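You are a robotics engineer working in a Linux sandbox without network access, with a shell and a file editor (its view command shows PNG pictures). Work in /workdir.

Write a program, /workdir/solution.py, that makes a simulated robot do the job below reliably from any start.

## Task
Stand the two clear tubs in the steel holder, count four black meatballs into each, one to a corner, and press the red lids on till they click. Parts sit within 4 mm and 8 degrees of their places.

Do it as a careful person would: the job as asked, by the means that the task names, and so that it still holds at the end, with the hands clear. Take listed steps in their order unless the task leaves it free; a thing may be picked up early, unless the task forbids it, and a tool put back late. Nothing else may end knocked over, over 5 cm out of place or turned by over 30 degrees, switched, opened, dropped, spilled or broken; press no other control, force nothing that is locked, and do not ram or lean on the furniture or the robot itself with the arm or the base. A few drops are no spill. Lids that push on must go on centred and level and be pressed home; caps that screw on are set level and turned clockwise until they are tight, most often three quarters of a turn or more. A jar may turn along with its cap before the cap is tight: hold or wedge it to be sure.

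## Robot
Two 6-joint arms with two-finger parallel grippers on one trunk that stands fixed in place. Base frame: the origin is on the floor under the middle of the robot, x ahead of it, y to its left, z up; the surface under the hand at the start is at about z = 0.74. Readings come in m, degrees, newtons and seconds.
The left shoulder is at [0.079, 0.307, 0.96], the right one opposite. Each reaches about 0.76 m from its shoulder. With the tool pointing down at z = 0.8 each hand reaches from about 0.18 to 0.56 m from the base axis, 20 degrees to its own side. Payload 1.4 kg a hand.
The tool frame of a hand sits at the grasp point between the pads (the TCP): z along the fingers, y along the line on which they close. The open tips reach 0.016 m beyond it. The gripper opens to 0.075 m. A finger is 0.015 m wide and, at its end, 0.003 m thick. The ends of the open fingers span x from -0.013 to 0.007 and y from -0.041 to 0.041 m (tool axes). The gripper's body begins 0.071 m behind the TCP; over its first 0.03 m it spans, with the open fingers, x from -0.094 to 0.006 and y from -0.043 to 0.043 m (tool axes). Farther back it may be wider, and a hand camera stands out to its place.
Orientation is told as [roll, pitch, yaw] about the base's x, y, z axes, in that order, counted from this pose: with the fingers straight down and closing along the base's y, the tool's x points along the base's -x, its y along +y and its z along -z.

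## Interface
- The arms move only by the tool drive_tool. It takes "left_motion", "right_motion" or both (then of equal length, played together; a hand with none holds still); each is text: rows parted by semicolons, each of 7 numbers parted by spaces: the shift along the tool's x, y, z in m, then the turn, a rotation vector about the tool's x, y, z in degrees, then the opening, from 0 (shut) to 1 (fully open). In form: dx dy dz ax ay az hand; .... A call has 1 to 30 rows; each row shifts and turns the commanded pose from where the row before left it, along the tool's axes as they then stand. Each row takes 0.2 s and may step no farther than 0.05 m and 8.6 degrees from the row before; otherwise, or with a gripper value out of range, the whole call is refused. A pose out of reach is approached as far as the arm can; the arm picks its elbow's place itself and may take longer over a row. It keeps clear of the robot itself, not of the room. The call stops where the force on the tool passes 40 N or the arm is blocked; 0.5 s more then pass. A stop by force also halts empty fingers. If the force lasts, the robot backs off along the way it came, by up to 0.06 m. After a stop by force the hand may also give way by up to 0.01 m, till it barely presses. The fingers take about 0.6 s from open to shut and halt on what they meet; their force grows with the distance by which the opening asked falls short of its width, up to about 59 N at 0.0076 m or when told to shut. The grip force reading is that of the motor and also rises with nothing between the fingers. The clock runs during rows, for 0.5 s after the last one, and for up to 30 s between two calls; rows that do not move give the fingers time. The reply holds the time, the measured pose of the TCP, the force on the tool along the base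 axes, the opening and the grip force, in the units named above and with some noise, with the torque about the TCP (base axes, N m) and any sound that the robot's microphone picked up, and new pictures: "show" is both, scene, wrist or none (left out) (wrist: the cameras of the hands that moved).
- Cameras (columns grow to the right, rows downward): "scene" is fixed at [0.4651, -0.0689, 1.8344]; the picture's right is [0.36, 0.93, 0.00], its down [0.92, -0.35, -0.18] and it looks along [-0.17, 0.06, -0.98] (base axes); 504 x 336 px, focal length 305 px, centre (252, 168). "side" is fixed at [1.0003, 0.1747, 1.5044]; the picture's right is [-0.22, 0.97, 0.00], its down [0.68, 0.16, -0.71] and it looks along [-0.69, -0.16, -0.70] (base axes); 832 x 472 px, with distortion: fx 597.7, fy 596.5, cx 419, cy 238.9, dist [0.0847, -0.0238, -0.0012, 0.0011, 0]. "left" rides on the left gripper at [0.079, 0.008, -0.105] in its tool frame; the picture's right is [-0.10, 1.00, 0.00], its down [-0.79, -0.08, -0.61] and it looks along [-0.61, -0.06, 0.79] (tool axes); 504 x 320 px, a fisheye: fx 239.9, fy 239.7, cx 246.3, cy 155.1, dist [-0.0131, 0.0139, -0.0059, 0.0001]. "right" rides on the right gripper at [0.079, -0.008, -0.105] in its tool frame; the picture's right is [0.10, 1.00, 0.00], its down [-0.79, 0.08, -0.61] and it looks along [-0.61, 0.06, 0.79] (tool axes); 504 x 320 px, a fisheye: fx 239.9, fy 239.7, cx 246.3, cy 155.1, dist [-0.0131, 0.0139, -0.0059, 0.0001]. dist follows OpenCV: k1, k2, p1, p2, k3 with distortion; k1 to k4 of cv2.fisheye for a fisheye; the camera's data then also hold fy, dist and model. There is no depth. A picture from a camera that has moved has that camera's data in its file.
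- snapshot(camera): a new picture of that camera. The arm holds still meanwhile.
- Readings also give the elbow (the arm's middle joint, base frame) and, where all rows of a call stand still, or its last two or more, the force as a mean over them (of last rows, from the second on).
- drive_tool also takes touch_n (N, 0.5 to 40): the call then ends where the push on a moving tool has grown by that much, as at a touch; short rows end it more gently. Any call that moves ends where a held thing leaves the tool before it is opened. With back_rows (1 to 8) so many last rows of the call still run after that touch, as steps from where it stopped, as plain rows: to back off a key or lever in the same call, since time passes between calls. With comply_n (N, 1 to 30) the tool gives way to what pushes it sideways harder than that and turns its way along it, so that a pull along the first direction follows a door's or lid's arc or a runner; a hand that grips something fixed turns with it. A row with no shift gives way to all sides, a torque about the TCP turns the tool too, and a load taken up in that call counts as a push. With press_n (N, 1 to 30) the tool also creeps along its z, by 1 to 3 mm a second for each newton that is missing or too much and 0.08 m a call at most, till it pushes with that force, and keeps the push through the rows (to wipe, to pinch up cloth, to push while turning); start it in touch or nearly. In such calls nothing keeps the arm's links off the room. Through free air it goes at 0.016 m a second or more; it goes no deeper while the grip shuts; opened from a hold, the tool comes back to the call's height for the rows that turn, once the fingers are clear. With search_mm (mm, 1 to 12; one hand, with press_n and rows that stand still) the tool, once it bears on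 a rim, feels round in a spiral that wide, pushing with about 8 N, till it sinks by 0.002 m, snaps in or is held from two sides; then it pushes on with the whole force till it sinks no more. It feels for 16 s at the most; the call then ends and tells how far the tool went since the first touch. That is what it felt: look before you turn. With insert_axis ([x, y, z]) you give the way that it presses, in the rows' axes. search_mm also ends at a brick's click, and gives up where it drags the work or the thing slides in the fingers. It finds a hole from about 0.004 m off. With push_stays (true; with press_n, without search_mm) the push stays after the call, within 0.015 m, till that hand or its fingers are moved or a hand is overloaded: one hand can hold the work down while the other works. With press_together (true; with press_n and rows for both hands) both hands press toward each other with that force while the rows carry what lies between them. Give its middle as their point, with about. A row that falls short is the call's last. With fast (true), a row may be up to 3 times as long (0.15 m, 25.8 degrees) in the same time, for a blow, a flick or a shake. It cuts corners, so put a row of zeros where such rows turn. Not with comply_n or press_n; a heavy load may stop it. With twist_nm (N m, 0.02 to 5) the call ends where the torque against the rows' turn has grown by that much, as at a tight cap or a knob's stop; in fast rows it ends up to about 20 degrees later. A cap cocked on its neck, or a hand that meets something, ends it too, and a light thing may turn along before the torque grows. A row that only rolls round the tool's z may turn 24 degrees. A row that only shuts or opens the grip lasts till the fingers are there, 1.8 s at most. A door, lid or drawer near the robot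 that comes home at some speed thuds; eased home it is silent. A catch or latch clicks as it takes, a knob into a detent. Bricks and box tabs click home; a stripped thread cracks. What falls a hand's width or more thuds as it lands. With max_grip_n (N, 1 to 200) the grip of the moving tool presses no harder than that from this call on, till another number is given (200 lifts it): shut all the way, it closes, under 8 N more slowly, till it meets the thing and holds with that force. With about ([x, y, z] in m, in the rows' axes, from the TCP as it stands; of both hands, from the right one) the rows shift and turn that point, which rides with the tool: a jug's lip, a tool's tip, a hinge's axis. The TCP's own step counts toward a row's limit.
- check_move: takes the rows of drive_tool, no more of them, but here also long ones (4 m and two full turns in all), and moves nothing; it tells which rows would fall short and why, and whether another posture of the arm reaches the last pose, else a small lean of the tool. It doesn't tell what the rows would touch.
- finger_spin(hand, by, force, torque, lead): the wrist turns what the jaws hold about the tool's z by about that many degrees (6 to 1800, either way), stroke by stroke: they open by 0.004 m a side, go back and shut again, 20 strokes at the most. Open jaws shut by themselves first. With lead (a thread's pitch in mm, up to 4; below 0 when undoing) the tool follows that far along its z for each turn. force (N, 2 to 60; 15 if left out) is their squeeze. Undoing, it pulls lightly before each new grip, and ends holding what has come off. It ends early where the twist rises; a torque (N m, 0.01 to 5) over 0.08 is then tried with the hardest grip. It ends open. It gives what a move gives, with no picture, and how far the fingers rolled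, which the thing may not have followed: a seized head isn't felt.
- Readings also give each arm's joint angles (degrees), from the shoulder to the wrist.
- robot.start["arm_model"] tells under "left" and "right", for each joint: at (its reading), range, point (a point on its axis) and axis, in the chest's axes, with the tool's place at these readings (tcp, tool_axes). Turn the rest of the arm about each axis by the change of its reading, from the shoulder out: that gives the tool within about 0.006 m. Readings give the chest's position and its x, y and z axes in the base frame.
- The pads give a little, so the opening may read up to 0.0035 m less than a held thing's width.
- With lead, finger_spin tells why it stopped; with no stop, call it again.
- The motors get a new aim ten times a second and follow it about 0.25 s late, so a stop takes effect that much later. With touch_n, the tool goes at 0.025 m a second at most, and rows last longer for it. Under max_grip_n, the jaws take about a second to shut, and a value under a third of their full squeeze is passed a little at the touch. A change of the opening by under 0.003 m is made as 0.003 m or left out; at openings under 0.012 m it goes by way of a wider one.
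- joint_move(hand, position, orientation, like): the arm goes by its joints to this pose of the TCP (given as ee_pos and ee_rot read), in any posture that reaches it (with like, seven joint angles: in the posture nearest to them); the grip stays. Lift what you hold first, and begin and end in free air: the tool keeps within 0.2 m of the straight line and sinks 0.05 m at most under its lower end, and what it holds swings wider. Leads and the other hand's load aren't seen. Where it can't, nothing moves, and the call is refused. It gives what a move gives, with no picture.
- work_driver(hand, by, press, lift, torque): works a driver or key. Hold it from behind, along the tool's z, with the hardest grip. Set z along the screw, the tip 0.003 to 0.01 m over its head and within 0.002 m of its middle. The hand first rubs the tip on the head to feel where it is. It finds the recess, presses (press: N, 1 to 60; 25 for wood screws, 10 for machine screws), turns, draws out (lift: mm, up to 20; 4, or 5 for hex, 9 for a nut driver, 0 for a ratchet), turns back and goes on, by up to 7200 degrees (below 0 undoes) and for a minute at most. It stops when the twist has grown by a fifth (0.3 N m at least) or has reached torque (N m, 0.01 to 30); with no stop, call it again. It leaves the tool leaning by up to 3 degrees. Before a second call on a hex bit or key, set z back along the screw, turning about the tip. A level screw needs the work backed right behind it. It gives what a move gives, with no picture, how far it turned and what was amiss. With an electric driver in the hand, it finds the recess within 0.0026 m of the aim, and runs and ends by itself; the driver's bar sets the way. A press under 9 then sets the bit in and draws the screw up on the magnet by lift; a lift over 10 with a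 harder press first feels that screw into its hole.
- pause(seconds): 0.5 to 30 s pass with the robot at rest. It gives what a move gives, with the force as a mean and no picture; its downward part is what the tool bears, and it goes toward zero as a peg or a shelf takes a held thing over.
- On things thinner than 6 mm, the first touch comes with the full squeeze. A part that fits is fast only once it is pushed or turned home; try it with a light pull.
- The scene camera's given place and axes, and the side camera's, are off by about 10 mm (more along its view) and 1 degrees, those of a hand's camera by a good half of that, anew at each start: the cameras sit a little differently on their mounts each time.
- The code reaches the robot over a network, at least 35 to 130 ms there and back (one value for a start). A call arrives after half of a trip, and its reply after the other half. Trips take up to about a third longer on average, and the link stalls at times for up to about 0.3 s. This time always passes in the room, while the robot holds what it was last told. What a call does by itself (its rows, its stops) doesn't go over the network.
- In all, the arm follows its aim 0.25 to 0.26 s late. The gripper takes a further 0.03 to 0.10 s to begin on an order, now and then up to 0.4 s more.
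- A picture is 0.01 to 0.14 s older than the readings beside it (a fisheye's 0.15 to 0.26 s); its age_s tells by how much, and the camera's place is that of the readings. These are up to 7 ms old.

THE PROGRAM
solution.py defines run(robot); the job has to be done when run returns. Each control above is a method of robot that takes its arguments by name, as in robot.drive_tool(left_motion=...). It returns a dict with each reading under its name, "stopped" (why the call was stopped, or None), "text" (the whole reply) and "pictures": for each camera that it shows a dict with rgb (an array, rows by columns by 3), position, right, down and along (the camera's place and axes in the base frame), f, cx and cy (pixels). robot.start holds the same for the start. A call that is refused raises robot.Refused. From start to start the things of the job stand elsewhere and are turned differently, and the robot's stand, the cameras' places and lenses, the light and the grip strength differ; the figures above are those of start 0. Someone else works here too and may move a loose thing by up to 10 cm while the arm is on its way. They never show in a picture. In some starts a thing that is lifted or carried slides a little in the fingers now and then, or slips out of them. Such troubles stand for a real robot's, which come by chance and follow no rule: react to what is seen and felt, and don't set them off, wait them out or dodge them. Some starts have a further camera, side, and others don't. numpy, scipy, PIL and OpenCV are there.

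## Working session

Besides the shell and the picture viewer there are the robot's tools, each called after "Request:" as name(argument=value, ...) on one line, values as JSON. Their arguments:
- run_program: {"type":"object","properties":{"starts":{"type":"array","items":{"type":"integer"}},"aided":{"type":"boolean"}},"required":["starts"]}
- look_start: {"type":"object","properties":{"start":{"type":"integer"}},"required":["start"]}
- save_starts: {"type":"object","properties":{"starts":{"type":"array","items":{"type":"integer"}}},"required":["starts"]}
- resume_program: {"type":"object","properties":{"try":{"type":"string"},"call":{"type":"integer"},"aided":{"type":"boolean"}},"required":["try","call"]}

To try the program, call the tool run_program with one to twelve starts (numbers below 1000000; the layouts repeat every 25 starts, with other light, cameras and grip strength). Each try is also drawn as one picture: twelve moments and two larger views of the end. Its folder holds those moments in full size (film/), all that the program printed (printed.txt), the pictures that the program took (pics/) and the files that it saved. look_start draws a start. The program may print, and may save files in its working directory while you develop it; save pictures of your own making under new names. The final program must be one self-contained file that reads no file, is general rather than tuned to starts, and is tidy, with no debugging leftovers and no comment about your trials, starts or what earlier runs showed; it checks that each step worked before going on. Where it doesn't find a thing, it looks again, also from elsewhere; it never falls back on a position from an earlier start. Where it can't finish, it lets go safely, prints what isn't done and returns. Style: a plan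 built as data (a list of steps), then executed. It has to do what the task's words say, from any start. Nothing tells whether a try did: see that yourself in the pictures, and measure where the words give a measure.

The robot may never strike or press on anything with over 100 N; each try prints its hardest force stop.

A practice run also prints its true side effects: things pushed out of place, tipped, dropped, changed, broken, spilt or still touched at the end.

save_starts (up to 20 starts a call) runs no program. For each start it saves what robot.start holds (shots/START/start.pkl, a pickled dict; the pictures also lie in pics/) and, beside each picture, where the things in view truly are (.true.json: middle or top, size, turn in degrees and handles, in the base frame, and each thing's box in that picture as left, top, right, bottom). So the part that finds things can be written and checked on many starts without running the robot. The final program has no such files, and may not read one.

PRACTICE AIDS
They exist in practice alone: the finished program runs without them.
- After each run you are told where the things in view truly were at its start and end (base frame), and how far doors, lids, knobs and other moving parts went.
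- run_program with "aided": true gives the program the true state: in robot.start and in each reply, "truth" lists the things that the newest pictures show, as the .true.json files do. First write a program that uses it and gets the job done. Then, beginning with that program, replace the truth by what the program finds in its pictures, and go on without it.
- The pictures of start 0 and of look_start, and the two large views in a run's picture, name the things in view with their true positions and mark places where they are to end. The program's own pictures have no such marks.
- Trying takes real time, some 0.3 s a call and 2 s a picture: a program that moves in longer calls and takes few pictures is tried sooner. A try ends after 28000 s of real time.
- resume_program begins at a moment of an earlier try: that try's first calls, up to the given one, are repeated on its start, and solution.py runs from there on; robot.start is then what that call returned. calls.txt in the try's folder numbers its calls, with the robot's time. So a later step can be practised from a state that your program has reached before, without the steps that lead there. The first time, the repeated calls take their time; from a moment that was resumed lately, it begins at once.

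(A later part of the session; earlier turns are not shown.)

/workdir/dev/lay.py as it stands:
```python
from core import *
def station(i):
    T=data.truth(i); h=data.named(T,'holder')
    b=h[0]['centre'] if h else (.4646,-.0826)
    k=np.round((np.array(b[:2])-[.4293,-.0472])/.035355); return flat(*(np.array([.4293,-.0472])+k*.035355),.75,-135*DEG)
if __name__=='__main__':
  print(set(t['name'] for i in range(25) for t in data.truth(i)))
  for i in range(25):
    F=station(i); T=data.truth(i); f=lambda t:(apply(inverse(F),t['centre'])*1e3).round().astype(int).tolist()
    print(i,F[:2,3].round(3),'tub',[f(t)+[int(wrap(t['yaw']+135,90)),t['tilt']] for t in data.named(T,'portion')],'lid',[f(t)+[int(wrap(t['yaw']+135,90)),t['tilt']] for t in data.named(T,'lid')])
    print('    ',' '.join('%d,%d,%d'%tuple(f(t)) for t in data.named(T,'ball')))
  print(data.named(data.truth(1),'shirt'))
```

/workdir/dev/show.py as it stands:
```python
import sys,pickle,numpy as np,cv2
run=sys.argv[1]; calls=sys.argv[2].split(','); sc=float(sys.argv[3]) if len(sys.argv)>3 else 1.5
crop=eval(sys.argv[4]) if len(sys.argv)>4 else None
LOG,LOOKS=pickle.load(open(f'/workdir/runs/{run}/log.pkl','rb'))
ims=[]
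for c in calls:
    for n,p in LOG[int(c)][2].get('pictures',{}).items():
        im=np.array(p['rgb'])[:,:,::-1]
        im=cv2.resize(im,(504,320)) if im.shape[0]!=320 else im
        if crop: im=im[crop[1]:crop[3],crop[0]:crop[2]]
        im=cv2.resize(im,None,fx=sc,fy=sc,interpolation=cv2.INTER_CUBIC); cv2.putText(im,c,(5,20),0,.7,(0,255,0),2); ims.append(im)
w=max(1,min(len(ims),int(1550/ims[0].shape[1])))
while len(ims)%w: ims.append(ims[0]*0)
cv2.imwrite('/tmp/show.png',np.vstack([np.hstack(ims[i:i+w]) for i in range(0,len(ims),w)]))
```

```bash
cd /workdir; cat src/50_find.py; cat src/20_sizes.py
```

```text
# ---------------------------------------------------------------- finding things in a picture

def red_mask(view, level=0.35):
    return (view.red > level * view.light) & (view.red > 14) & (view.free > 0)


def label_ends(view, z):
    """The pixels at both ends of each red patch that has about the shape of the holder's label at height z."""
    patches, count = ndimage.label(ndimage.binary_closing(red_mask(view, 0.15), np.ones((3, 3))))
    found = []
    for index in np.flatnonzero(np.bincount(patches.ravel())[1:] > 25) + 1:
        spots = view.on_plane(view.grid[patches == index], z)
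        corners = cv2.boxPoints(cv2.minAreaRect(spots[:, :2].astype(np.float32)))
        sides = np.linalg.norm(corners - np.roll(corners, -1, 0), axis=1)
        corners = np.roll(corners, -sides[:2].argmin(), 0)
        if 0.7 < sides.max() / (2 * LABEL[2]) < 1.35 and 0.35 < sides.min() / (2 * LABEL[3]) < 1.9:
            found.append(view.project([[*corners[:2].mean(0), z], [*corners[2:].mean(0), z]]))
    return found


def pin_to_label(view, seen, doubt, ends):
    """The holder's pose in the camera's frame, its doubt and the surprise, once the label's ends lie at these pixels."""
    points = np.array([[LABEL[0] + side * LABEL[2], LABEL[1], PLATE_TOP] for side in (1, -1)])
    motion = np.zeros(6)
    for _ in range(4):
        uv = [view.pixels(apply(seen @ nudge(motion + 1e-5 * d), points)).ravel() for d in np.eye(7, 6, -1)]
        slope = (np.array(uv[1:]) - uv[0]).T / 1e-5
        gain = doubt @ slope.T @ np.linalg.inv(slope @ doubt @ slope.T + 2.5 ** 2 * np.eye(4))
        motion = gain @ (ends.ravel() - uv[0] + slope @ motion)
    return seen @ nudge(motion), doubt - gain @ slope @ doubt, motion @ np.linalg.solve(doubt, motion)


def mount_doubt(view):
    """The doubt of a fixed camera's pose as it is told, as that of a small motion of the base frame."""
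    about = carry_over(view.pose)
    return about @ spread(0.008, 0.02, 1.1, 1.1) @ about.T


def doubt_at(view, where):
    """The doubt of the view's pose, as that of a small motion of a thing that it shows."""
    back = carry_over(inverse(where))
    return back @ view.doubt @ back.T


def find_holder(view, level, model):
    """The pose of the holder, standing at this level, and the fit of the model round it; None where it isn't seen."""
    found = []
    for ends in label_ends(view, level + PLATE_TOP):
        for pair in (ends, ends[::-1]):
            first, second = view.on_plane(pair, level + PLATE_TOP)
            guess = flat(*(first + second)[:2] / 2, level, np.arctan2(*(first - second)[1::-1])) @ flat(0, -LABEL[1], 0)
            doubt = doubt_at(view, guess) + spread(0.008, 0.001, 0.1, 5)
            seen, doubt, _ = pin_to_label(view, inverse(view.pose) @ guess, doubt, pair)
            fit = fit_edges(view, model, seen, doubt, holder_boxes(), tries=150)
            if fit.count > 15 and fit.support > 0.55:
                found.append((flat(*view.on_plane(view.pixels(fit.pose[:3, 3]), level), yaw_of(view.pose @ fit.pose)), fit))
    return max(found, key=lambda pair: pair[1].score, default=None)


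def outside(place, points):
    """How far points lie outside a rectangle; below 0 inside."""
    over = np.abs(np.asarray(points)[..., :2] - place[:2]) - place[2:]
    return np.linalg.norm(np.maximum(over, 0), axis=-1) + np.minimum(over.max(-1), 0)


def ground(points, holder, overhang=0.006):
    """The height of what lies under these points: holder, tray, board or table."""
    level = np.where(outside(TRAY, points) < 0, TRAY_FLOOR, 0.0)
    level = np.where(outside(PLATE, apply(inverse(holder), points)) < overhang, PLATE_TOP, level)
    return np.where(outside(BOARD, points) < overhang, level, -BOARD_THICKNESS)


def askew(seat):
    """(pose, doubt) of each way in which a tub may hang in a pocket with one side on the rim."""
    rise = POCKET_RIM - PLATE_TOP
    tip, doubt = turn([0, -rise / (2 * TUB_HALF), 0]), np.diag((tolerance(0.001, 0.0005, 0.7, 1.2) * [2, 1, 1, 1, 1, 1]) ** 2)
    return [(side @ pose(tip, (shift, 0, rise / 2)), doubt) for side in quarters(seat) for shift in (0.004, 0.009)]


def resting(where, half, holder):
    """(pose, doubt) of each way in which a square thing may lie at about this place.

    It lies level, or askew on the holder or the tray, or tipped over the board's edge.
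    """
    middle, out = where[:3, 3], outside(BOARD, where[:3, 3])
    level, doubt = flat(*middle[:2], ground(middle, holder, 0.015), yaw_of(where)), spread(0.005, 0.0007, 0.5, 4)
    ways, corners = [(level, doubt)], apply(level, square(0, 0, half, half, 0))
    if min(outside(PLATE, apply(inverse(holder), corners)).min(), outside(TRAY, corners).min()) < -0.003:
        ways.append((flat(*middle[:2], 0.013, yaw_of(where)), spread(0.006, 0.005, 8, 5)))
    if not -0.012 < out < 1.5 * half:
        return ways
    axis = (np.abs(middle[:2] - BOARD[:2]) - BOARD[2:]).argmax()
    outward = np.eye(3)[axis] * np.sign(middle[axis] - BOARD[axis])
    edge = np.r_[middle[:2], 0] - out * outward
    beyond = ((corners - edge) @ outward).max()
    tip = turn(np.cross(UP, outward) * np.arcsin(BOARD_THICKNESS / max(beyond, 0.025)))
    return ways + [(pose(tip, edge - tip @ edge) @ flat(*middle[:2], 0, yaw_of(where)), doubt)]


def field(region, step, yaw=0.0, z=0.0):
    """A square grid of points over a region (x, y, half size); the first index runs along its own x."""
    ticks = np.arange(-region[2], region[2], step)
    return apply(flat(*region[:2], z, yaw), np.stack(np.meshgrid(ticks, ticks, [0], indexing="ij"), -1)[:, :, 0])


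def peaks(score, least):
    return np.argwhere((score == ndimage.maximum_filter(score, 5)) & (score > least))


def distance(first, second):
    return np.linalg.norm(first[:2, 3] - second[:2, 3])


def thin_out(found, apart):
    """The best of (score, pose) pairs, no two of them nearer than apart."""
    kept = []
    for score, where in sorted(found, key=lambda pair: -pair[0])[:400]:
        if all(distance(where, other) > apart for _, other in kept):
            kept.append((score, where))
    return kept


def across(ways):
    """Two unit vectors square to each of these directions."""
    first = unit(np.cross(ways, [0.6, 0.8, 0.01]))
    return first, np.cross(unit(ways), first)


def ball_spokes(view, centres, count):
    """For a ball at each of these points: its middle in the picture, and the ways from there to its outline."""
    local = apply(inverse(view.pose), centres)
    middle = view.pixels(local)[..., None, :]
    first, second = (view.pixels(local + BALL_RADIUS * way)[..., None, :] - middle for way in across(local))
    angles = np.arange(count)[:, None] * 2 * np.pi / count
    return middle, np.cos(angles) * first + np.sin(angles) * second


def ball_score(view, centres):
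    """How well a dark, olive disc of a ball's size shows at each of these points, up to 1."""
    middle, spokes = ball_spokes(view, centres, 14)
    channels = cv2.GaussianBlur(np.dstack([np.log(view.value + 8), view.tint, view.red / (view.light + 15)]), (0, 0), 0.6)
    core, inner, outer = (view.sample(channels, middle + share * spokes) for share in (0.4, 0.72, 1.27))
    clear = view.sample(view.free, middle + 1.27 * spokes) > 0.99
    contrast = np.tanh((outer[..., 0] - np.maximum(inner[..., 0], np.median(core[..., 0], -1)[..., None])) / 0.35)
    outline = (contrast * clear).sum(-1) / np.maximum(clear.sum(-1), 10)
    olive = np.median(np.concatenate([core[..., 1], inner[..., 1]], -1), -1)
    colour = 6 * np.clip(olive - np.median(outer[..., 1], -1), -0.01, 0.045) + 3 * np.clip(olive, -0.02, 0.03) - 0.36
    return outline + colour - 3 * np.maximum(np.median(core[..., 2], -1) - 0.1, 0)


def circle_score(view, centres):
    """How much of a ball's outline shows as a crisp, round edge at each of these points. Unlike a disc, shadows have none."""
    middle, spokes = ball_spokes(view, centres, 28)
    slopes = np.dstack([ndimage.gaussian_filter(np.log(view.value + 8), 0.9, order=order) for order in ((0, 1), (1, 0))])
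    out, crisp = unit(spokes), 0
    for share in (0.95, 1, 1.05):
        slope = view.sample(slopes, middle + share * spokes)
        outward, sideways = (slope * out).sum(-1), np.abs(slope[..., 0] * out[..., 1] - slope[..., 1] * out[..., 0])
        crisp = np.maximum(crisp, np.tanh((np.maximum(outward, -outward / 2) - 2 * sideways) / 0.05))
    clear = view.sample(view.free, middle + 1.1 * spokes) > 0.99
    return (crisp * clear).sum(-1) / np.maximum(clear.sum(-1), 20)


def near_ball(view, centres):
    """The score of a ball at each of these points in a close view."""
    return circle_score(view, centres) + 0.2 * ball_score(view, centres)


def best_ball(view, centre, within, score=ball_score):
    """The best score of a ball within so much of this centre, and where it is."""
    spots = field((*centre[:2], within + 1e-4), within / 6, z=centre[2]).reshape(-1, 3)
    scores = score(view, spots)
    share = np.exp((scores - scores.max()) / 0.03)
    return scores.max(), pose(None, share @ spots / share.sum())


def trace_ball(view, centre, holder):
    """The score and pose of the loose ball whose outline a close view shows best round this centre."""
    spots = field((*centre[:2], 0.02), 0.0013).reshape(-1, 3)
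    spots = spots[np.abs(outside(BOARD, spots) - 0.006) > 0.004]
    spots[:, 2] = ground(spots, holder) + BALL_REST
    return best_ball(view, spots[near_ball(view, spots).argmax()], 0.002, near_ball)


def steadied(eye, seen, known):
    """Where a ball lies that is seen at one point and was known at another.

    A level view tells little of how far off it is nor, by the board's edge, whether it lies on the board or the table.
    """
    ray = unit(seen - eye)
    other = seen + ray * (known[2] - seen[2]) / ray[2]
    if (outside(BOARD, other) < 0.006) == (known[2] > BALL_REST - BOARD_THICKNESS / 2):
        seen = min(seen, other, key=lambda point: np.linalg.norm((point - known)[:2]))
    level = unit(ray * [1, 1, 0])
    beyond = (known - seen) @ level
    return seen + level * beyond / (1 + (1.4 * ray[2] / (ray @ level)) ** 2) / (1 + (beyond / 0.016) ** 4)


def slid_ball(view, centre, sideways):
    """Where a ball between the fingers has got to: it stays at this centre unless it shows clearly better nearby."""
    aside, up = np.meshgrid(np.linspace(-0.004, 0.004, 13), np.linspace(-0.012, 0.004, 17))
    spots = np.r_[[centre], centre + np.outer(aside, sideways) + np.outer(up, UP)]
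    unlikely = np.r_[0, 0.15 + 0.03 * ((aside / 0.002) ** 2 + (up / 0.005) ** 2).ravel()]
    return spots[(circle_score(view, spots) - unlikely).argmax()]


def apparent_ball(view, centre):
    """The score and seeming centre of a ball with this true one, as seen from a stretched arm that may hang low."""
    shifts = (field((0, 0, 0.0097), 0.0012)[:, :, None] + np.outer(np.arange(-0.01, 0.022, 0.0012), UP)).reshape(-1, 3)
    scores = circle_score(view, centre + shifts)
    shares = np.exp((scores - scores.max()) / 0.06 - 0.5 * np.sum((shifts / [0.0025, 0.0025, 0.008]) ** 2, axis=1))
    return scores[shares.argmax()], centre + shares @ shifts / shares.sum()


def tub_shift(view, seat, balls, boxes):
    """How far a tub stands off its seat. The cross of ribs on its floor tells, as light or dark lines between the balls."""
    offsets, shift = np.linspace(-0.005, 0.005, 41), np.zeros(3)
    strips = np.stack(np.meshgrid(offsets, np.linspace(-0.03, 0.03, 61), [TUB_RIB + 0.001]), -1)[:, :, 0]
    for axis, order in enumerate(([0, 1, 2], [1, 0, 2])):
        spots = apply(seat, strips[..., order])
        clear = view.sees(spots) & ~hidden(spots, view.eye, boxes)
        for ball in balls:
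            clear &= np.linalg.norm(np.cross(ball - view.eye, unit(spots - view.eye)), axis=-1) > BALL_RADIUS + 0.0015
        clear = ndimage.minimum_filter1d(clear, 13, axis=1, mode="constant")
        light = ndimage.gaussian_filter1d(np.log(view.sample(view.light, view.project(spots)) + 16), 1, axis=1)
        left, right = (ndimage.uniform_filter1d((light - np.roll(light, k, 1)) * clear, 3, axis=0) for k in (6, -6))
        ridge = np.tanh(np.minimum(np.abs(left), np.abs(right)) / 0.03) * (left * right > 0) * clear
        shares = (ridge.sum(0) / np.maximum(clear.sum(0), 8) + 0.02) ** 3 * np.exp(-(offsets / 0.0024) ** 4)
        shift[axis] = shares @ offsets / shares.sum()
    return shift


def find_balls(views, region, holder):
    """(score, pose) of what looks like a ball lying in the region."""
    spots, found = field(region, 0.003), []
    spots[..., 2] = ground(spots, holder) + BALL_REST
    for view in views:
        wanted = view.sees(spots) & (np.abs(outside(BOARD, spots) - 0.006) > 0.003)
        score = np.zeros(wanted.shape)
        score[wanted] = ball_score(view, spots[wanted]) if wanted.any() else 0
        steep = -unit(spots - view.eye)[..., 2]
        for i, j in peaks(score, 0.3):
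            best, where = best_ball(view, spots[i, j], 0.003)
            found.append((best - 0.5 * max(0.8 - steep[i, j], 0) * (len(views) > 1), where))
    return thin_out([pair for pair in found if pair[0] > 0.35], 0.005)


def tub_score(view, region, yaw, step):
    """How much each point of the turned field looks like the middle of an upright tub turned by yaw."""
    half, length, total = round(TUB_HALF / step), int(0.052 / step) | 1, 0
    plain = view.free * (cv2.dilate(red_mask(view, 0.25).astype(np.float32), np.ones((5, 5))) == 0)
    both = cv2.GaussianBlur(np.dstack([view.tint, np.log(view.light + 16)]), (0, 0), 0.7)
    levels = [view.project(field(region, step, yaw, z)) for z in (0.001, TUB_HEIGHT)]
    layers = [(view.sample(both, pixels), view.sample(plain, pixels) > 0.99) for pixels in levels]
    ways = unit(field(region, step, yaw) - view.eye) @ turn([0, 0, yaw])

    def lines(layer, axis, order, blur, usual, glare):
        """Faint steps or ridges across the axis, averaged along a wall's length."""
        image, clear = layer
        change = ndimage.gaussian_filter1d(image, blur, axis=axis, order=order) / usual
        change = np.tanh(change) / (1 + (change[..., 1:] / glare) ** 2) * ndimage.minimum_filter1d(clear, 5, axis=axis)[..., None]
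        return ndimage.uniform_filter1d(change, length, axis=1 - axis)

    for axis in (0, 1):
        slopes = [lines(layer, axis, 1, 0.8, [0.003, 0.006], 12) for layer in layers]
        for side in (1, -1):
            low, high = (np.roll(side * slope, -side * half, axis) for slope in slopes)
            far = np.tanh(np.roll(side * ways[..., axis], -side * half, axis) / 0.1)[..., None]
            outer, inner = np.where(far > 0, high, low), np.abs(far) * np.where(far > 0, low, high)
            total = total - outer[..., 0] + 0.6 * inner[..., 0] + 0.5 * np.abs(outer[..., 1]) + 0.3 * np.abs(inner[..., 1])
        rib = lines(layers[0], axis, 2, 1.0, [0.0015, 0.003], 18)
        total = total - rib[..., 0] + np.abs(rib[..., 1])
    return total / 8


def lid_score(view, region, yaw, step):
    """How much each point of the turned field looks like the middle of a lid turned by yaw."""
    pixels = view.project(field(region, step, yaw, LID_PLATE))
    red = view.sample(red_mask(view).astype(np.float32), pixels)
    free = view.sample(view.free, pixels)
    sizes = [int((2 * LID_HALF + more) / step) | 1 for more in (-0.004, 0.008, 0.022)]
    red_in, plain_in, plain_near, plain_far, free_near, free_far = (
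        cv2.boxFilter(image, -1, (sizes[k],) * 2, normalize=False) / sizes[0] ** 2
        for image, k in ((red, 0), (free - red, 0), (free - red, 1), (free - red, 2), (free, 1), (free, 2)))
    ringed = (plain_far - plain_near) / np.maximum(free_far - free_near, 0.2)
    return (0.7 * np.minimum(red_in / 0.6, 1) + 0.3 * red_in) * (0.4 + 0.6 * ringed) - 2 * plain_in


def find_squares(views, region, score, least, step=0.002):
    """(score, pose) of the places and turns at which the score, taken over the views, peaks."""
    found, wide = [], (*region[:2], region[2] + 0.05)
    for yaw in np.arange(0, 90, 6) * DEG:
        spots = field(wide, step, yaw)
        weights = [cv2.blur(view.sees(spots).astype(np.float32), (35, 35)) for view in views]
        total = sum(score(view, wide, yaw, step) * weight for view, weight in zip(views, weights))
        total = total / np.maximum(sum(weights), 0.5) * (np.linalg.norm(spots[..., :2] - region[:2], axis=-1) < region[2])
        found += [(total[i, j], flat(*spots[i, j], yaw)) for i, j in peaks(total, least)]
    return thin_out(found, 0.05)


def find(kind, views, region, holder):
    if kind == "ball":
        return find_balls(views, region, holder)
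    return find_squares(views, region, *((tub_score, 0.4) if kind == "tub" else (lid_score, 0.6)))


# ---------------------------------------------------------------- sizes of the things, in metres
# The station frame lies on the board under the middle of the holder as it is first seen: x along the holder,
# y from its label to the tray. Rectangles are given as middle x, y and half sizes.

TABLE_HEIGHT = 0.74
BOARD_THICKNESS = 0.010
BOARD = (0.0405, 0.0075, 0.170, 0.190)
TRAY = (-0.0104, 0.1335, 0.1135, 0.0576)
TRAY_RIM, TRAY_WALL, TRAY_FLOOR = 0.0163, 0.007, 0.001
PLATE = (0.0, 0.0, 0.095, 0.0525)
PLATE_TOP = 0.0076
LABEL = (0.0, -0.0423, 0.0451, 0.0075)
POCKETS = ((-0.048, 0.0085), (0.048, 0.0085))
POCKET_OUTER, POCKET_INNER, POCKET_RIM = 0.038, 0.036, 0.018
WORK_RANGE = 0.36                               # how far from the middle of the board things are looked for

# A tub's and a lid's frame lies in the middle of its underside, a ball's in its centre.
TUB_HALF, TUB_HEIGHT, TUB_WALL, TUB_RIB = 0.0338, 0.0336, 0.0016, 0.0038
LID_HALF, LID_PLATE, LID_HEIGHT, KNOB_RADIUS = 0.036, 0.0088, 0.0247, 0.011
BALL_RADIUS, BALL_REST = 0.0137, 0.013
CORNERS = tuple((sx * 0.016, sy * 0.016) for sx, sy in ((-1, 1), (1, -1), (-1, -1), (1, 1)))

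# A finger's outline in tool axes, y counted outward from its pad: front edge from the tip up, then the back edge.
FINGER_FRONT = np.array([[6.0, 2.3, 16.0], [6.1, 7.3, -12.0], [6.0, 23.6, -50.9], [6.0, 25.5, -64.0]]) / 1000
FINGER_BACK = np.array([[-5.6, 0.0, 16.0], [-56.2, 2.3, -42.5]]) / 1000
RACK = np.array([[7.6, -33.0, -64.6], [8.1, -11.5, -64.7]]) / 1000
FULL_OPENING = 0.075
SHELF = (0.05, 0.0, 0.125, 0.43), 0.77, 0.872   # the beam that carries the arms and the gap under it, in the base frame
```

```bash
cd /workdir; python dev/show.py 028_start822 64,65,80 1.5; cat src/80_moves.py
```

```text
# ---------------------------------------------------------------- choosing grasps and ways

# How a kind is taken: the height of the grip on it, the openings to come with, the squeeze, the width that it then
# has, in how many turns it can be taken, and how far the hand must rise till the fingertips are clear of it.
Handling = namedtuple("Handling", "height openings force width turns clear")
HANDLING = {"tub": Handling(0.0215, (FULL_OPENING,), 12, 0.0655, 4, 0.024),
            "lid": Handling(0.019, (0.042,), 30, 0.021, 12, 0.018),
            "ball": Handling(0.0015, (0.043, 0.037), 5, 0.0275, 24, 0.026)}
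Grasp = namedtuple("Grasp", "cost arm thing hold opening")
Stroke = namedtuple("Stroke", "cost start length")

# A tub or lid is set on its place as by feel: it comes down beside it with one corner low, is drawn in till that
# corner catches, and is then levelled. Each stage: the shift toward the low corner, the tilt in degrees, the height.
HOOKING = {"tub": ((-0.004, 7, 0.021), (-0.004, 7, 0.013), (0.006, 7, 0.013), (0.006, 5, 0.004), (0.0035, 0, -0.003)),
           "lid": ((0.0045, 8, 0.013), (0.0045, 8, 0.003), (-0.007, 8, 0.003), (-0.008, 0, -0.005))}

GRIP_POINT = np.array([-0.001, 0, 0.0095])      # the spot between the pads that bears a thing, in tool axes
VIEW_POINT = np.array([0.024, 0, 0.07])         # a spot that the hand's camera sees well, in front of the fingers
PITCHES = np.radians([-20, -10, 0, 10, 20, 28, 35, 41, 46, 50])
STEEP_LEAN = 31 * DEG                           # beyond it the camera cannot tell how deep a ball sits in the fingers
ROLLED_TO = 45 * DEG                            # how far past a ball's top the fingertips go as they roll it
HOVER = 0.055
WAY_CLEARANCE = 0.045                           # on the move the soft arm dips well below its path
PARKED = np.radians([-45, 5, 90, 85, 90, 0])


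def hand_poses(point, tool_point, turns=24):
    """Tool poses, in many turns and leans, that bring a point of the tool to this point."""
    rots = [turn([0, 0, 2 * np.pi * k / turns]) @ turn([0, -pitch, 0]) @ TOOL_DOWN for k in range(turns) for pitch in PITCHES]
    return np.array([pose(rot, point - rot @ tool_point) for rot in rots])


def overhead_poses(arm, point):
    """Tool poses with the hand's camera straight above the point. Rolled on its side, the hand reaches farther."""
    rots = [turn([0, 0, k * np.pi / 12]) @ turn([roll * DEG, 0, 0]) @ turn([0, 17 * DEG, 0]) @ TOOL_DOWN
            for k in range(24) for roll in (-30, -15, 15, 30)]
    return np.array([pose(rot, point + 0.18 * UP - rot @ arm.mount[:3, 3]) for rot in rots])


def raised(poses, height, way=UP):
    return pose(None, height * way) @ poses


def load_spheres(arm):
    """Spheres (x, y, z, radius) in tool axes that enclose what the hand holds."""
    if not arm.held:
        return []
    if arm.held.kind == "ball":
        return [(*arm.hold[:3, 3], BALL_RADIUS)]
    ticks = np.linspace(-1, 1, 4) * (HALF_SIZES[arm.held.kind] - 0.005)
    return [(*apply(arm.hold, [x, y, 0.008]), 0.008) for x in ticks for y in ticks]


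def pose_costs(bench, arm, goals, opening, without=None, wanted=0.008, load=(), rise=0.0):
    """How awkward each tool pose is, come to from this far above it, and its link angles.

    Awkward are things close by, a leaning hand, joints near their ends and an elbow too straight for fine moves.
    """
    links, room = arm.reach(goals)
    elbow = links[:, 2].copy()
    if rise and (room > 0).any():
        higher, room_there = arm.reach(raised(goals[room > 0], rise))
        elbow[room > 0] = np.minimum(elbow[room > 0], higher[:, 2])
        room[room > 0] = np.minimum(room[room > 0], room_there)
    costs, fine = np.full(len(goals), np.inf), room > 0.5 * DEG
    if fine.any():
        hard, soft = bench.gaps(*arm.spheres(links[fine], opening, load), without)
        crowded = (np.maximum(wanted - hard, 0) / wanted * 2) ** 2 + np.maximum(wanted / 4 - hard, 0) / 0.0002
        costs[fine] = (crowded.sum(1) + (np.maximum(wanted + 0.004 - soft, 0) / 0.008) ** 2
                       + (np.maximum(12 * DEG - room[fine], 0) / (4 * DEG)) ** 2 + (lean_of(goals[fine]) / (25 * DEG)) ** 2
                       + (np.maximum(48 * DEG + arm.errors[2] - elbow[fine], 0) / (5.5 * DEG)) ** 2)
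        for shunned in arm.shunned:
            costs += 5 * np.exp(-np.sum(((links - shunned) / (14 * DEG)) ** 2, axis=1))
    return costs, links


def way_costs(start, ends):
    return np.abs(ends - start) @ np.array([0.3, 0.3, 0.3, 0.3, 1.0, 0.5])


def drop_poses(arm, cell, rim, opening, centre):
    """Tool poses that hold a ball's centre over the cell with the fingertips just above the rim."""
    goals = hand_poses(cell, centre)
    spheres = np.array(hand_spheres(opening, arm.mount[:3, 3]))
    tips = spheres[spheres[:, 2] > 0]
    goals[:, 2, 3] = rim + 0.004 - (goals[:, 2, :3] @ tips[:, :3].T - tips[:, 3]).min(1)
    return goals


def tipping_cost(angle):
    """A ball that comes down tipped from the side it lay on rolls off its place."""
    return 12 * np.tanh((angle / (14 * DEG)) ** 2)


def drop_costs(bench, arm, cell):
    """For each pitch at which a ball is taken: how awkward it is to drop it into the cell."""
    goals = drop_poses(arm, cell, cell[2] - TUB_WALL - BALL_REST + TUB_HEIGHT, 0.036, GRIP_POINT)
    costs = pose_costs(bench, arm, goals, 0.036, wanted=0.004, rise=0.02)[0].reshape(-1, len(PITCHES)).min(0)
    return np.where(PITCHES > STEEP_LEAN, 5, (costs + tipping_cost(PITCHES[:, None] - PITCHES)).min(1))


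def spread_poses(pocket, corner):
    """Tool poses with the shut fingertips amid a tub's balls, such that they open along the corner's diagonal."""
    spots = [pocket.cell(shift * unit(np.array([corner[1], -corner[0]]))) + 0.008 * UP for shift in (-0.002, -0.001, 0, 0.001, 0.002)]
    turns = [turn([0, 0, yaw_of(pocket.tub.pose) + np.arctan2(corner[1], corner[0]) + side * np.pi / 2]) for side in (1, -1)]
    leans = [turn([roll * DEG, -pitch * DEG, 0]) @ TOOL_DOWN for roll in (-24, -12, 0, 12, 24) for pitch in (-25, -12, 0, 12, 25)]
    return np.array([pose(a @ b, spot) @ pose(None, [0, 0, -0.011]) for spot in spots for a in turns for b in leans])


def spread_opening(arm, tool, centre):
    """The opening at which a finger of the tool in this pose has pushed a ball's centre as far as this point."""
    openings, local = np.arange(0.007, 0.02, 0.0005), apply(inverse(tool), centre)
    spheres = np.array([hand_spheres(opening, arm.mount[:3, 3]) for opening in openings])
    gaps = (np.linalg.norm(spheres[..., :3] - local, axis=-1) - spheres[..., 3]).min(1)
    return openings[np.abs(gaps - BALL_RADIUS).argmin()]


def grasps(bench, arm, things, target):
    """The best way for the arm to take each of the things at each opening, so that it can also set it on the target."""
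    kind = things[0].kind
    handling = HANDLING[kind]
    holds = hand_poses(handling.height * UP, GRIP_POINT, handling.turns)
    later = np.tile(drop_costs(bench, arm, target[:3, 3]), handling.turns) if kind == "ball" else 0
    shut = [sphere for sphere in hand_spheres(handling.width, arm.mount[:3, 3]) if sphere[2] > 0.01]
    for thing in things:
        eyes = (raised(thing.pose @ holds, handling.clear) @ arm.mount)[:, :3, 3]
        screened = hidden(eyes, apply(thing.pose, handling.height * UP), bench.blinds(np.eye(4), ("tub",), thing)) * (kind == "ball")
        for opening in handling.openings:
            costs, links = pose_costs(bench, arm, thing.pose @ holds, opening, thing, load=shut, rise=HOVER)
            costs += later + way_costs(arm.links(), links) + (opening < handling.openings[0]) + 4 * screened
            fine = np.isfinite(costs)
            if kind != "ball" and fine.any():
                ends, there = zip(*(pose_costs(bench, arm, end @ holds[fine], opening, thing, rise=0.03)
                                    for end in quarters(target)))
                costs[fine] += np.min(np.array(ends) + way_costs(links[fine], np.array(there)), axis=0)
            yield Grasp(costs.min() + 8 * max(0.85 - thing.score, 0), arm, thing, holds[costs.argmin()], opening)


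def hardship(bench, arm, ball, centre):
    """How hard the ball would be to take if it lay with its centre there."""
    handling, outward = HANDLING["ball"], centre - arm.shoulder()
    goals = hand_poses(centre + handling.height * UP, GRIP_POINT)
    costs = pose_costs(bench, arm, goals[goals[:, :3, 2] @ (outward * [1, 1, 0]) >= 0], handling.openings[-1], ball)[0]
    return min(costs.min(), 50) + 400 * max(np.linalg.norm(outward[:2]) - 0.56, 0)


def easier_way(bench, arm, ball):
    """The way in which the ball is free to roll to where it is easier to take; None if there is none."""
    centre, lengths = ball.pose[:3, 3], np.arange(19) * 0.005
    options = [(hardship(bench, arm, ball, centre), None)]
    for angle in np.arange(24) * np.pi / 12:
        way = np.array([np.cos(angle), np.sin(angle), 0])
        path = centre + np.outer(lengths, way)
        gaps, levels = bench.gaps(path[:, None] + 0.004 * UP, BALL_RADIUS, ball)[0].min(1), ground(path, bench.holder)
        free = np.cumprod((gaps > min(gaps[0], 0.003) - 0.0004) & (levels == levels[0])).sum()
        options += [(hardship(bench, arm, ball, path[k]) + 200 * lengths[k], way) for k in (4, 8, 13, 18) if k < free]
    return min(options, key=lambda option: option[0])[1]


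def crown_poses(arm, spot):
    """Tool poses with the lowest part of the shut fingertips at the spot. Rolled on its side, the hand reaches farthest."""
    outward = turn([0, 0, np.arctan2(*(spot - arm.shoulder())[1::-1])])
    rots = np.array([outward @ turn([0, 0, swing * DEG]) @ turn([0, -lean * DEG, 0]) @ TOOL_DOWN @ turn([0, 0, roll * DEG])
                     for swing in (-12, 0, 12) for lean in (0, 20, 35, 45, 52, 56, 60, 63) for roll in range(-105, 106, 15)])
    tips = square(0, 0, FINGER_FRONT[0, 0], FINGER_FRONT[0, 1], FINGER_FRONT[0, 2]) @ rots.transpose(0, 2, 1)
    shares = np.exp(-tips[..., 2:] / 0.004)
    return np.array([pose(rot, spot - tip) for rot, tip in zip(rots, (tips * shares).sum(1) / shares.sum(1))])


def best_stroke(bench, arm, ball, way):
    """The best stroke over the ball's crown that rolls it this way; its first tool pose is given from the ball's centre."""
    centre, options = ball.pose[:3, 3], []
    for first in np.radians([-25, -10, 5, 20]):
        goals = crown_poses(arm, centre + BALL_RADIUS * (np.sin(first) * way + np.cos(first) * UP))
        length = BALL_RADIUS * (ROLLED_TO - first + np.sin(ROLLED_TO) - np.sin(first))
        costs = sum(pose_costs(bench, arm, raised(goals, gone, way), 0, ball, 0.006)[0] for gone in (0, length))
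        options.append(Stroke(costs.min() + 20 * first, pose(None, -centre) @ goals[costs.argmin()], length))
    return min(options, key=lambda stroke: stroke.cost)


def hooked(target, end, way, stage):
    """The pose of a load that is to end at end on the target, at a stage of being hooked on by the corner that lies this way."""
    shift, tilt, height = stage
    return target @ pose(turn(tilt * DEG * unit(np.cross(UP, way))), shift * way + height * UP) @ inverse(target) @ end


def lean_of(tools):
    return np.arccos(np.clip(-tools[..., 2, 2], -1, 1))


def free_spots(bench, thing):
    """Level poses on the board, for a ball also in the tray, in which the thing could be laid down."""
    spots = field((*BOARD[:2], 0.2), 0.03).reshape(-1, 3)
    apart = np.minimum(outside(TRAY, spots), outside(PLATE, apply(inverse(bench.holder), spots)))
    free = (apart > 0.035) & (outside(BOARD, spots) < -0.022)
    if thing.kind == "ball":
        free |= outside(TRAY, spots) < -0.028
        spots[:, 2] = ground(spots, bench.holder) + BALL_REST
    return np.array([flat(*spot, yaw) for spot in spots[free] for yaw in np.arange(12) * np.pi / 6])


def route(bench, arm, end):
    """The postures, from the present one to the end, between which even arcs keep the arm and its load clear."""
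    start, load = arm.links(), load_spheres(arm)
    ends = arm.tools([start, end])

    def gap(postures):
        hard, soft = bench.gaps(*arm.spheres(postures, arm.opening, load), arm.held)
        return np.minimum(hard.min(1), soft + 0.004)

    def danger(postures):
        samples = np.concatenate([np.linspace(a, b, 3 + int(np.abs(b - a).max() / (2.5 * DEG))) for a, b in zip(postures, postures[1:])])
        gone = np.linalg.norm(arm.tools(samples)[:, None, :3, 3] - ends[:, :3, 3], axis=-1)
        wanted = np.minimum((at_ends - 0.003 + 0.4 * gone).min(1), WAY_CLEARANCE)
        return np.sum((np.maximum(wanted - gap(samples), 0) / np.maximum(wanted, 0.01)) ** 3)

    routes, at_ends = [[start, end]], gap([start, end])
    for lift in (0.005, 0.025, 0.05, 0.09, 0.14):
        top = ends[:, 2, 3].max() + lift
        tops = [arm.lifted(links, top - at[2, 3]) for at, links in zip(ends, (start, end))]
        routes += [[start, tops[0], end], [start, tops[1], end], [start, *tops, end]]
    costs = []
    for postures in routes:
        costs.append(danger(postures) + 0.002 * len(costs))
        if min(costs) <= 0.002 * len(costs):
            break
    return routes[np.argmin(costs)]
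```

View /tmp/show.png

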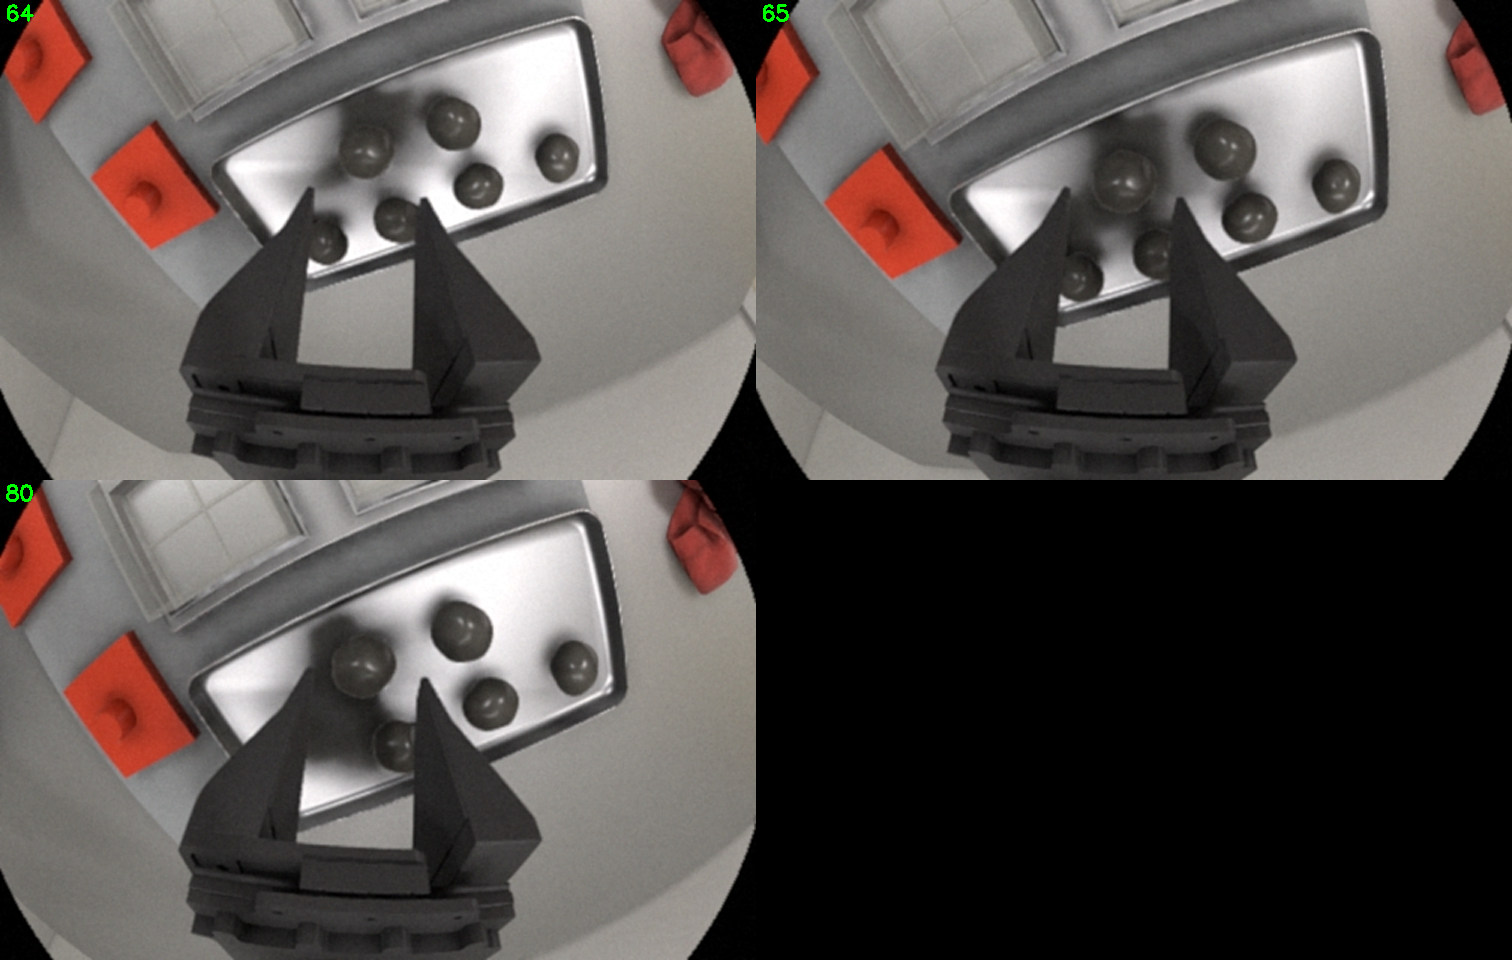

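```bash
cd /workdir; cat dev/xlog.py; cat dev/t_edge.py; cat dev/rd.py
```

```text
import pickle, traceback, time, builtins
LOG=[]; LOOKS=[]; OUT=open('notes.txt','w')
U=np.array([1e3,1e3,1e3,57.3,57.3,57.3])
np.set_printoptions(precision=1,suppress=True,linewidth=250)
def note(*a): builtins.print('[%d]'%(len(LOG)-1),*a,file=OUT,flush=True)
def print(*a): note('PRINT',*a); builtins.print(*[str(x)[:90] for x in a])
NAMES={'tub':'portion','lid':'lid','ball':'ball'}
class Rec:
    def __init__(s,r): s.seen={}; s._r=r; s.start=r.start; s.Refused=r.Refused; s.truth=[]; s.F=None; LOG.append(('start',{},r.start)); s.see(r.start)
    def see(s,r):
        if r.get('truth'):
            s.watch(r['truth'])
            s.truth=r['truth']; h=[t for t in s.truth if 'holder' in t['name']]
            if h and s.F is None:
                k=np.round((np.array(h[0]['centre'][:2])-[.4293,-.0472])/.035355); s.F=flat(*(np.array([.4293,-.0472])+k*.035355),.75,-135*DEG)
    def watch(s,T):
        old=s.seen
        for t in T:
            if 'holder' in t['name'] or 'shirt' in t['name'] or 'board' in t['name']:
                o=old.get(t['name']); c=np.array(t['centre'])
                if o is None or np.abs(o-c).max()>.0025:
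                    old[t['name']]=c
                    if o is not None: note('MOVED',t['name'],(c-o)*1e3,t.get('yaw'))
    def local(s): return [(t['name'],apply(inverse(s.F),t['centre']),t.get('yaw',0)+135,t.get('tilt',0)) for t in s.truth] if s.F is not None else []
    def err(s,kind,where):
        c=apply(where,[0,0,{'tub':.0168,'lid':.0123,'ball':0}[kind]]); T=[t for t in s.local() if NAMES[kind] in t[0]]
        if not T: return ''
        t=min(T,key=lambda t:np.linalg.norm(t[1]-c))
        return 'err %s'%((c-t[1])*1e3)+('' if kind=='ball' else ' yaw %.1f tilt %.1f/%d'%(wrap(yaw_of(where)/DEG-t[2],90),tilt_of(where)/DEG,t[3]))
    def __getattr__(s,n):
        def f(**k):
            r=getattr(s._r,n)(**k); LOG.append((n,k,r)); s.see(r)
            extra=[l for l in r.get('text','').split('\n') if l and not l.startswith(('left_','right_','clock','chest','stops so far','left joints','right joints','taken'))]
            if extra or r.get('stopped'): note('   >>',r.get('stopped'),extra)
            return r
        return f
def after(cls,name,fn):
    old=getattr(cls,name)
    def new(self,*a,**k):
        n=len(LOG); out=old(self,*a,**k); fn(self,out,len(LOG)-n,*a,**k); return out
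    setattr(cls,name,new)
def before(cls,name,fn):
    old=getattr(cls,name)
    def new(self,*a,**k): fn(self,*a,**k); return old(self,*a,**k)
    setattr(cls,name,new)
def mm(p): return (np.asarray(p)[:3,3]*1e3).round().astype(int).tolist()
R=None; LAST={}
def _look(w,view,n,arm,*a,**k):
    f=LAST.get('fit')
    note('look',arm.hand[0],'%.2f/%d'%(f.support,f.count) if f else 'UNPLACED','local',six_of(inverse(arm.pose)@inverse(arm.local)@arm.pose)*U,('held '+R.err(arm.held.kind,arm.pose@arm.hold)+' in %s'%(six_of(arm.hold)[:3]*1e3)) if arm.held else '')
    LOOKS.append(dict(call=len(LOG)-1,hand=arm.hand,pose=view.pose,doubt=view.doubt,placed=view.placed,mount=arm.mount,opening=arm.opening,held=arm.held and arm.held.kind,hold=arm.hold,truth=R.local(),holder=w.bench.holder,tool=arm.pose,tubs=[p.tub and p.tub.pose for p in w.bench.pockets],things=[(t.kind,t.pose,t.score) for t in w.bench.things()]))
after(Worker,'look',_look)
after(Bench,'register',lambda b,out,n,view,tries:(LAST.update(fit=None) if tries==60 else note('  wide',out and '%.2f sc %.0f'%(out.support,out.score),'was',LAST.get('first')),LAST.update(first=out and '%.2f sc %.0f'%(out.support,out.score))))
after(Arm,'learn_place',lambda a,out,n,view,fit:LAST.update(fit=fit))
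after(Bench,'refresh',lambda b,out,n,view,target,span,kinds:note('  shown',['%s %.2f %s'%(t.kind,t.score,R.err(t.kind,t.pose)) if t is target else '%s%s'%(t.kind,mm(t.pose)[:2]) for t in out]))
after(Bench,'take_stock',lambda b,out,n,*a:note('stock',['%s%s%.2f'%(t.kind,mm(t.pose)[:2],t.score) for t in b.loose]))
after(Worker,'trim',lambda w,out,n,arm,goal,*a:note('  trim',n,out,arm.miss(goal)*U))
after(Worker,'glide',lambda w,out,n,arm,goal,*a,**k:note('  glide',arm.miss(goal)*U,'F',arm.force))
after(Worker,'travel',lambda w,out,n,arm,end,**k:note('  travel',n,mm(arm.pose),(end-arm.links())/DEG))
def _grasp(w,g,n,things,arms,target):
    if g:
        t=g.thing.pose@g.hold; note('grasp',g.arm.hand,g.thing.kind,mm(g.thing.pose),'cost %.1f open %d lean %d yaw %d'%(g.cost,g.opening*1e3,np.arccos(-t[2,2])/DEG,np.arctan2(t[1,1],t[0,1])/DEG))
    else: note('no grasp',len(things))
after(Worker,'best_grasp',_grasp)
after(Arm,'set_fingers',lambda a,out,n,opening,*x,**k:note('  fingers %.1f -> %.1f %.1fN'%(opening*1e3,a.opening*1e3,a.reply[a.hand+'_grasp_force'])))
after(Arm,'find_mount',lambda a,out,n:note('mount',out))
after(Arm,'push',lambda a,out,n,goal,force,*x:note('  push',force,'miss',a.miss(goal)*U,'F',a.force))
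after(Worker,'inspect',lambda w,out,n,arm,p,*a:note('inspect',p.measured,p.tub and R.err('tub',p.tub.pose),[((v.pose[:2,3]-p.tub.pose[:2,3])*1e3).round(1).tolist() for v in p.balls.values()],p.tub and [((t[1]-p.tub.pose[:3,3])*1e3).round().astype(int).tolist() for t in R.local() if 'ball' in t[0] and np.linalg.norm(t[1][:2]-p.tub.pose[:2,3])<.045]))
before(Worker,'attempt',lambda w,step:note('=====',step.text,'cpu %d'%time.process_time()))
after(Worker,'hook',lambda w,out,n,arm,t:note('hooked',(inverse(t)@arm.pose@arm.hold)[:3,3]*1e3))
after(Bench,'see_tub',lambda b,out,n,views,p:note('see_tub',bool(p.tub),np.array([100*b.fit(v,'tub',b.seat(p),spread(.001,.0005,.5,1)).support for v in views])))
after(Arm,'press',lambda a,out,n,force:note('  press',force,out,'F',a.force))
def _tb(ball):
    T=[t for t in R.local() if 'ball' in t[0]]
    return (min(T,key=lambda t:np.linalg.norm(t[1]-ball.pose[:3,3]))[1]*1e3) if T else ''
before(Worker,'roll',lambda w,arm,ball,way:note('ROLL',arm.hand,ball.pose[:3,3]*1e3,'way',way,'true',_tb(ball)))
after(Worker,'roll',lambda w,out,n,arm,ball,way:note('ROLLED',arm.local[:3,3]*1e3))
_run=run
def run(robot):
    global R
    R=Rec(robot)
    try: _run(R)
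    except Exception: note(traceback.format_exc()); raise
    finally: pickle.dump((LOG,LOOKS),open('log.pkl','wb'))

_route=route
def route(bench,arm,end):
    p=_route(bench,arm,end); s=np.concatenate([np.linspace(a,b,20) for a,b in zip(p,p[1:])]); h,so=bench.gaps(*arm.spheres(s,arm.opening,load_spheres(arm)),arm.held); h=h.min(1)
    P=arm.tools(s)[:,:3,3]; far=np.minimum(np.linalg.norm(P-P[0],axis=1),np.linalg.norm(P-P[-1],axis=1))>.06
    note('  route z',(arm.tools(p)[:,2,3]*1e3).round(),'ends',h[[0,-1]]*1e3,'least %.0f mid %.0f soft %.0f'%(h.min()*1e3,h[far].min()*1e3 if far.any() else 99,so.min()*1e3)); return p
import sys,glob,re
from rd import *
np.set_printoptions(precision=1,suppress=True,linewidth=220)
out={}
for d in sorted(glob.glob('/workdir/runs/02[1-6]*')):
    run=d.split('/')[-1]
    try: LOG,LOOKS,i=rd(run)
    except Exception: continue
    calls={int(m.group(1)) for m in re.finditer(r"\[(\d+)\]   shown .*ball \d",open(d+'/notes.txt').read())}
    for K in LOOKS:
        if K['call'] not in calls or K['held']: continue
        B=bench_of(K,i); B.loose=[t for t in B.loose if t.kind!='ball' or abs(t.pose[0,3])>.09 or abs(t.pose[1,3])>.05]
        balls=[t for t in B.loose if t.kind=='ball']
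        if not balls: continue
        t=min(balls,key=lambda t:distance(t.pose,K['tool']))
        if not -0.02<outside(BOARD,t.pose[:3,3])<0.03: continue
        T=[x[1] for x in K['truth'] if 'ball' in x[0]]
        true=min(T,key=lambda c:np.linalg.norm(c-t.pose[:3,3])); e0=t.pose[:3,3]-true
        v=view_of(LOG,K); ok=t in B.refresh(v,t,0.03,{'ball'})
        e=(t.pose[:3,3]-true)*1e3
        print(run,K['call'],ok,'out %.0f'%(outside(BOARD,true)*1e3),e0*1e3,e,'BAD'*int(abs(e[2])>5),flush=True)
from core import *
from lay import station
def rd(run):
    import glob
    d=glob.glob('/workdir/runs/'+run)[0]; LOG,LOOKS=pickle.load(open(d+'/log.pkl','rb')); return LOG,LOOKS,int(d.split('start')[-1])
def view_of(LOG,K):
    v=View(LOG[K['call']][2]['pictures'][K['hand']]); v.pose,v.doubt,v.placed=K['pose'],K['doubt'],K['placed']; v.free=gripper_mask(v,K['mount'],K['opening']); return v
def bench_of(K,i):
    B=Bench(station(i%25)); B.holder=K['holder']; B.loose=[Thing(*t) for t in K['things']]; return B
```

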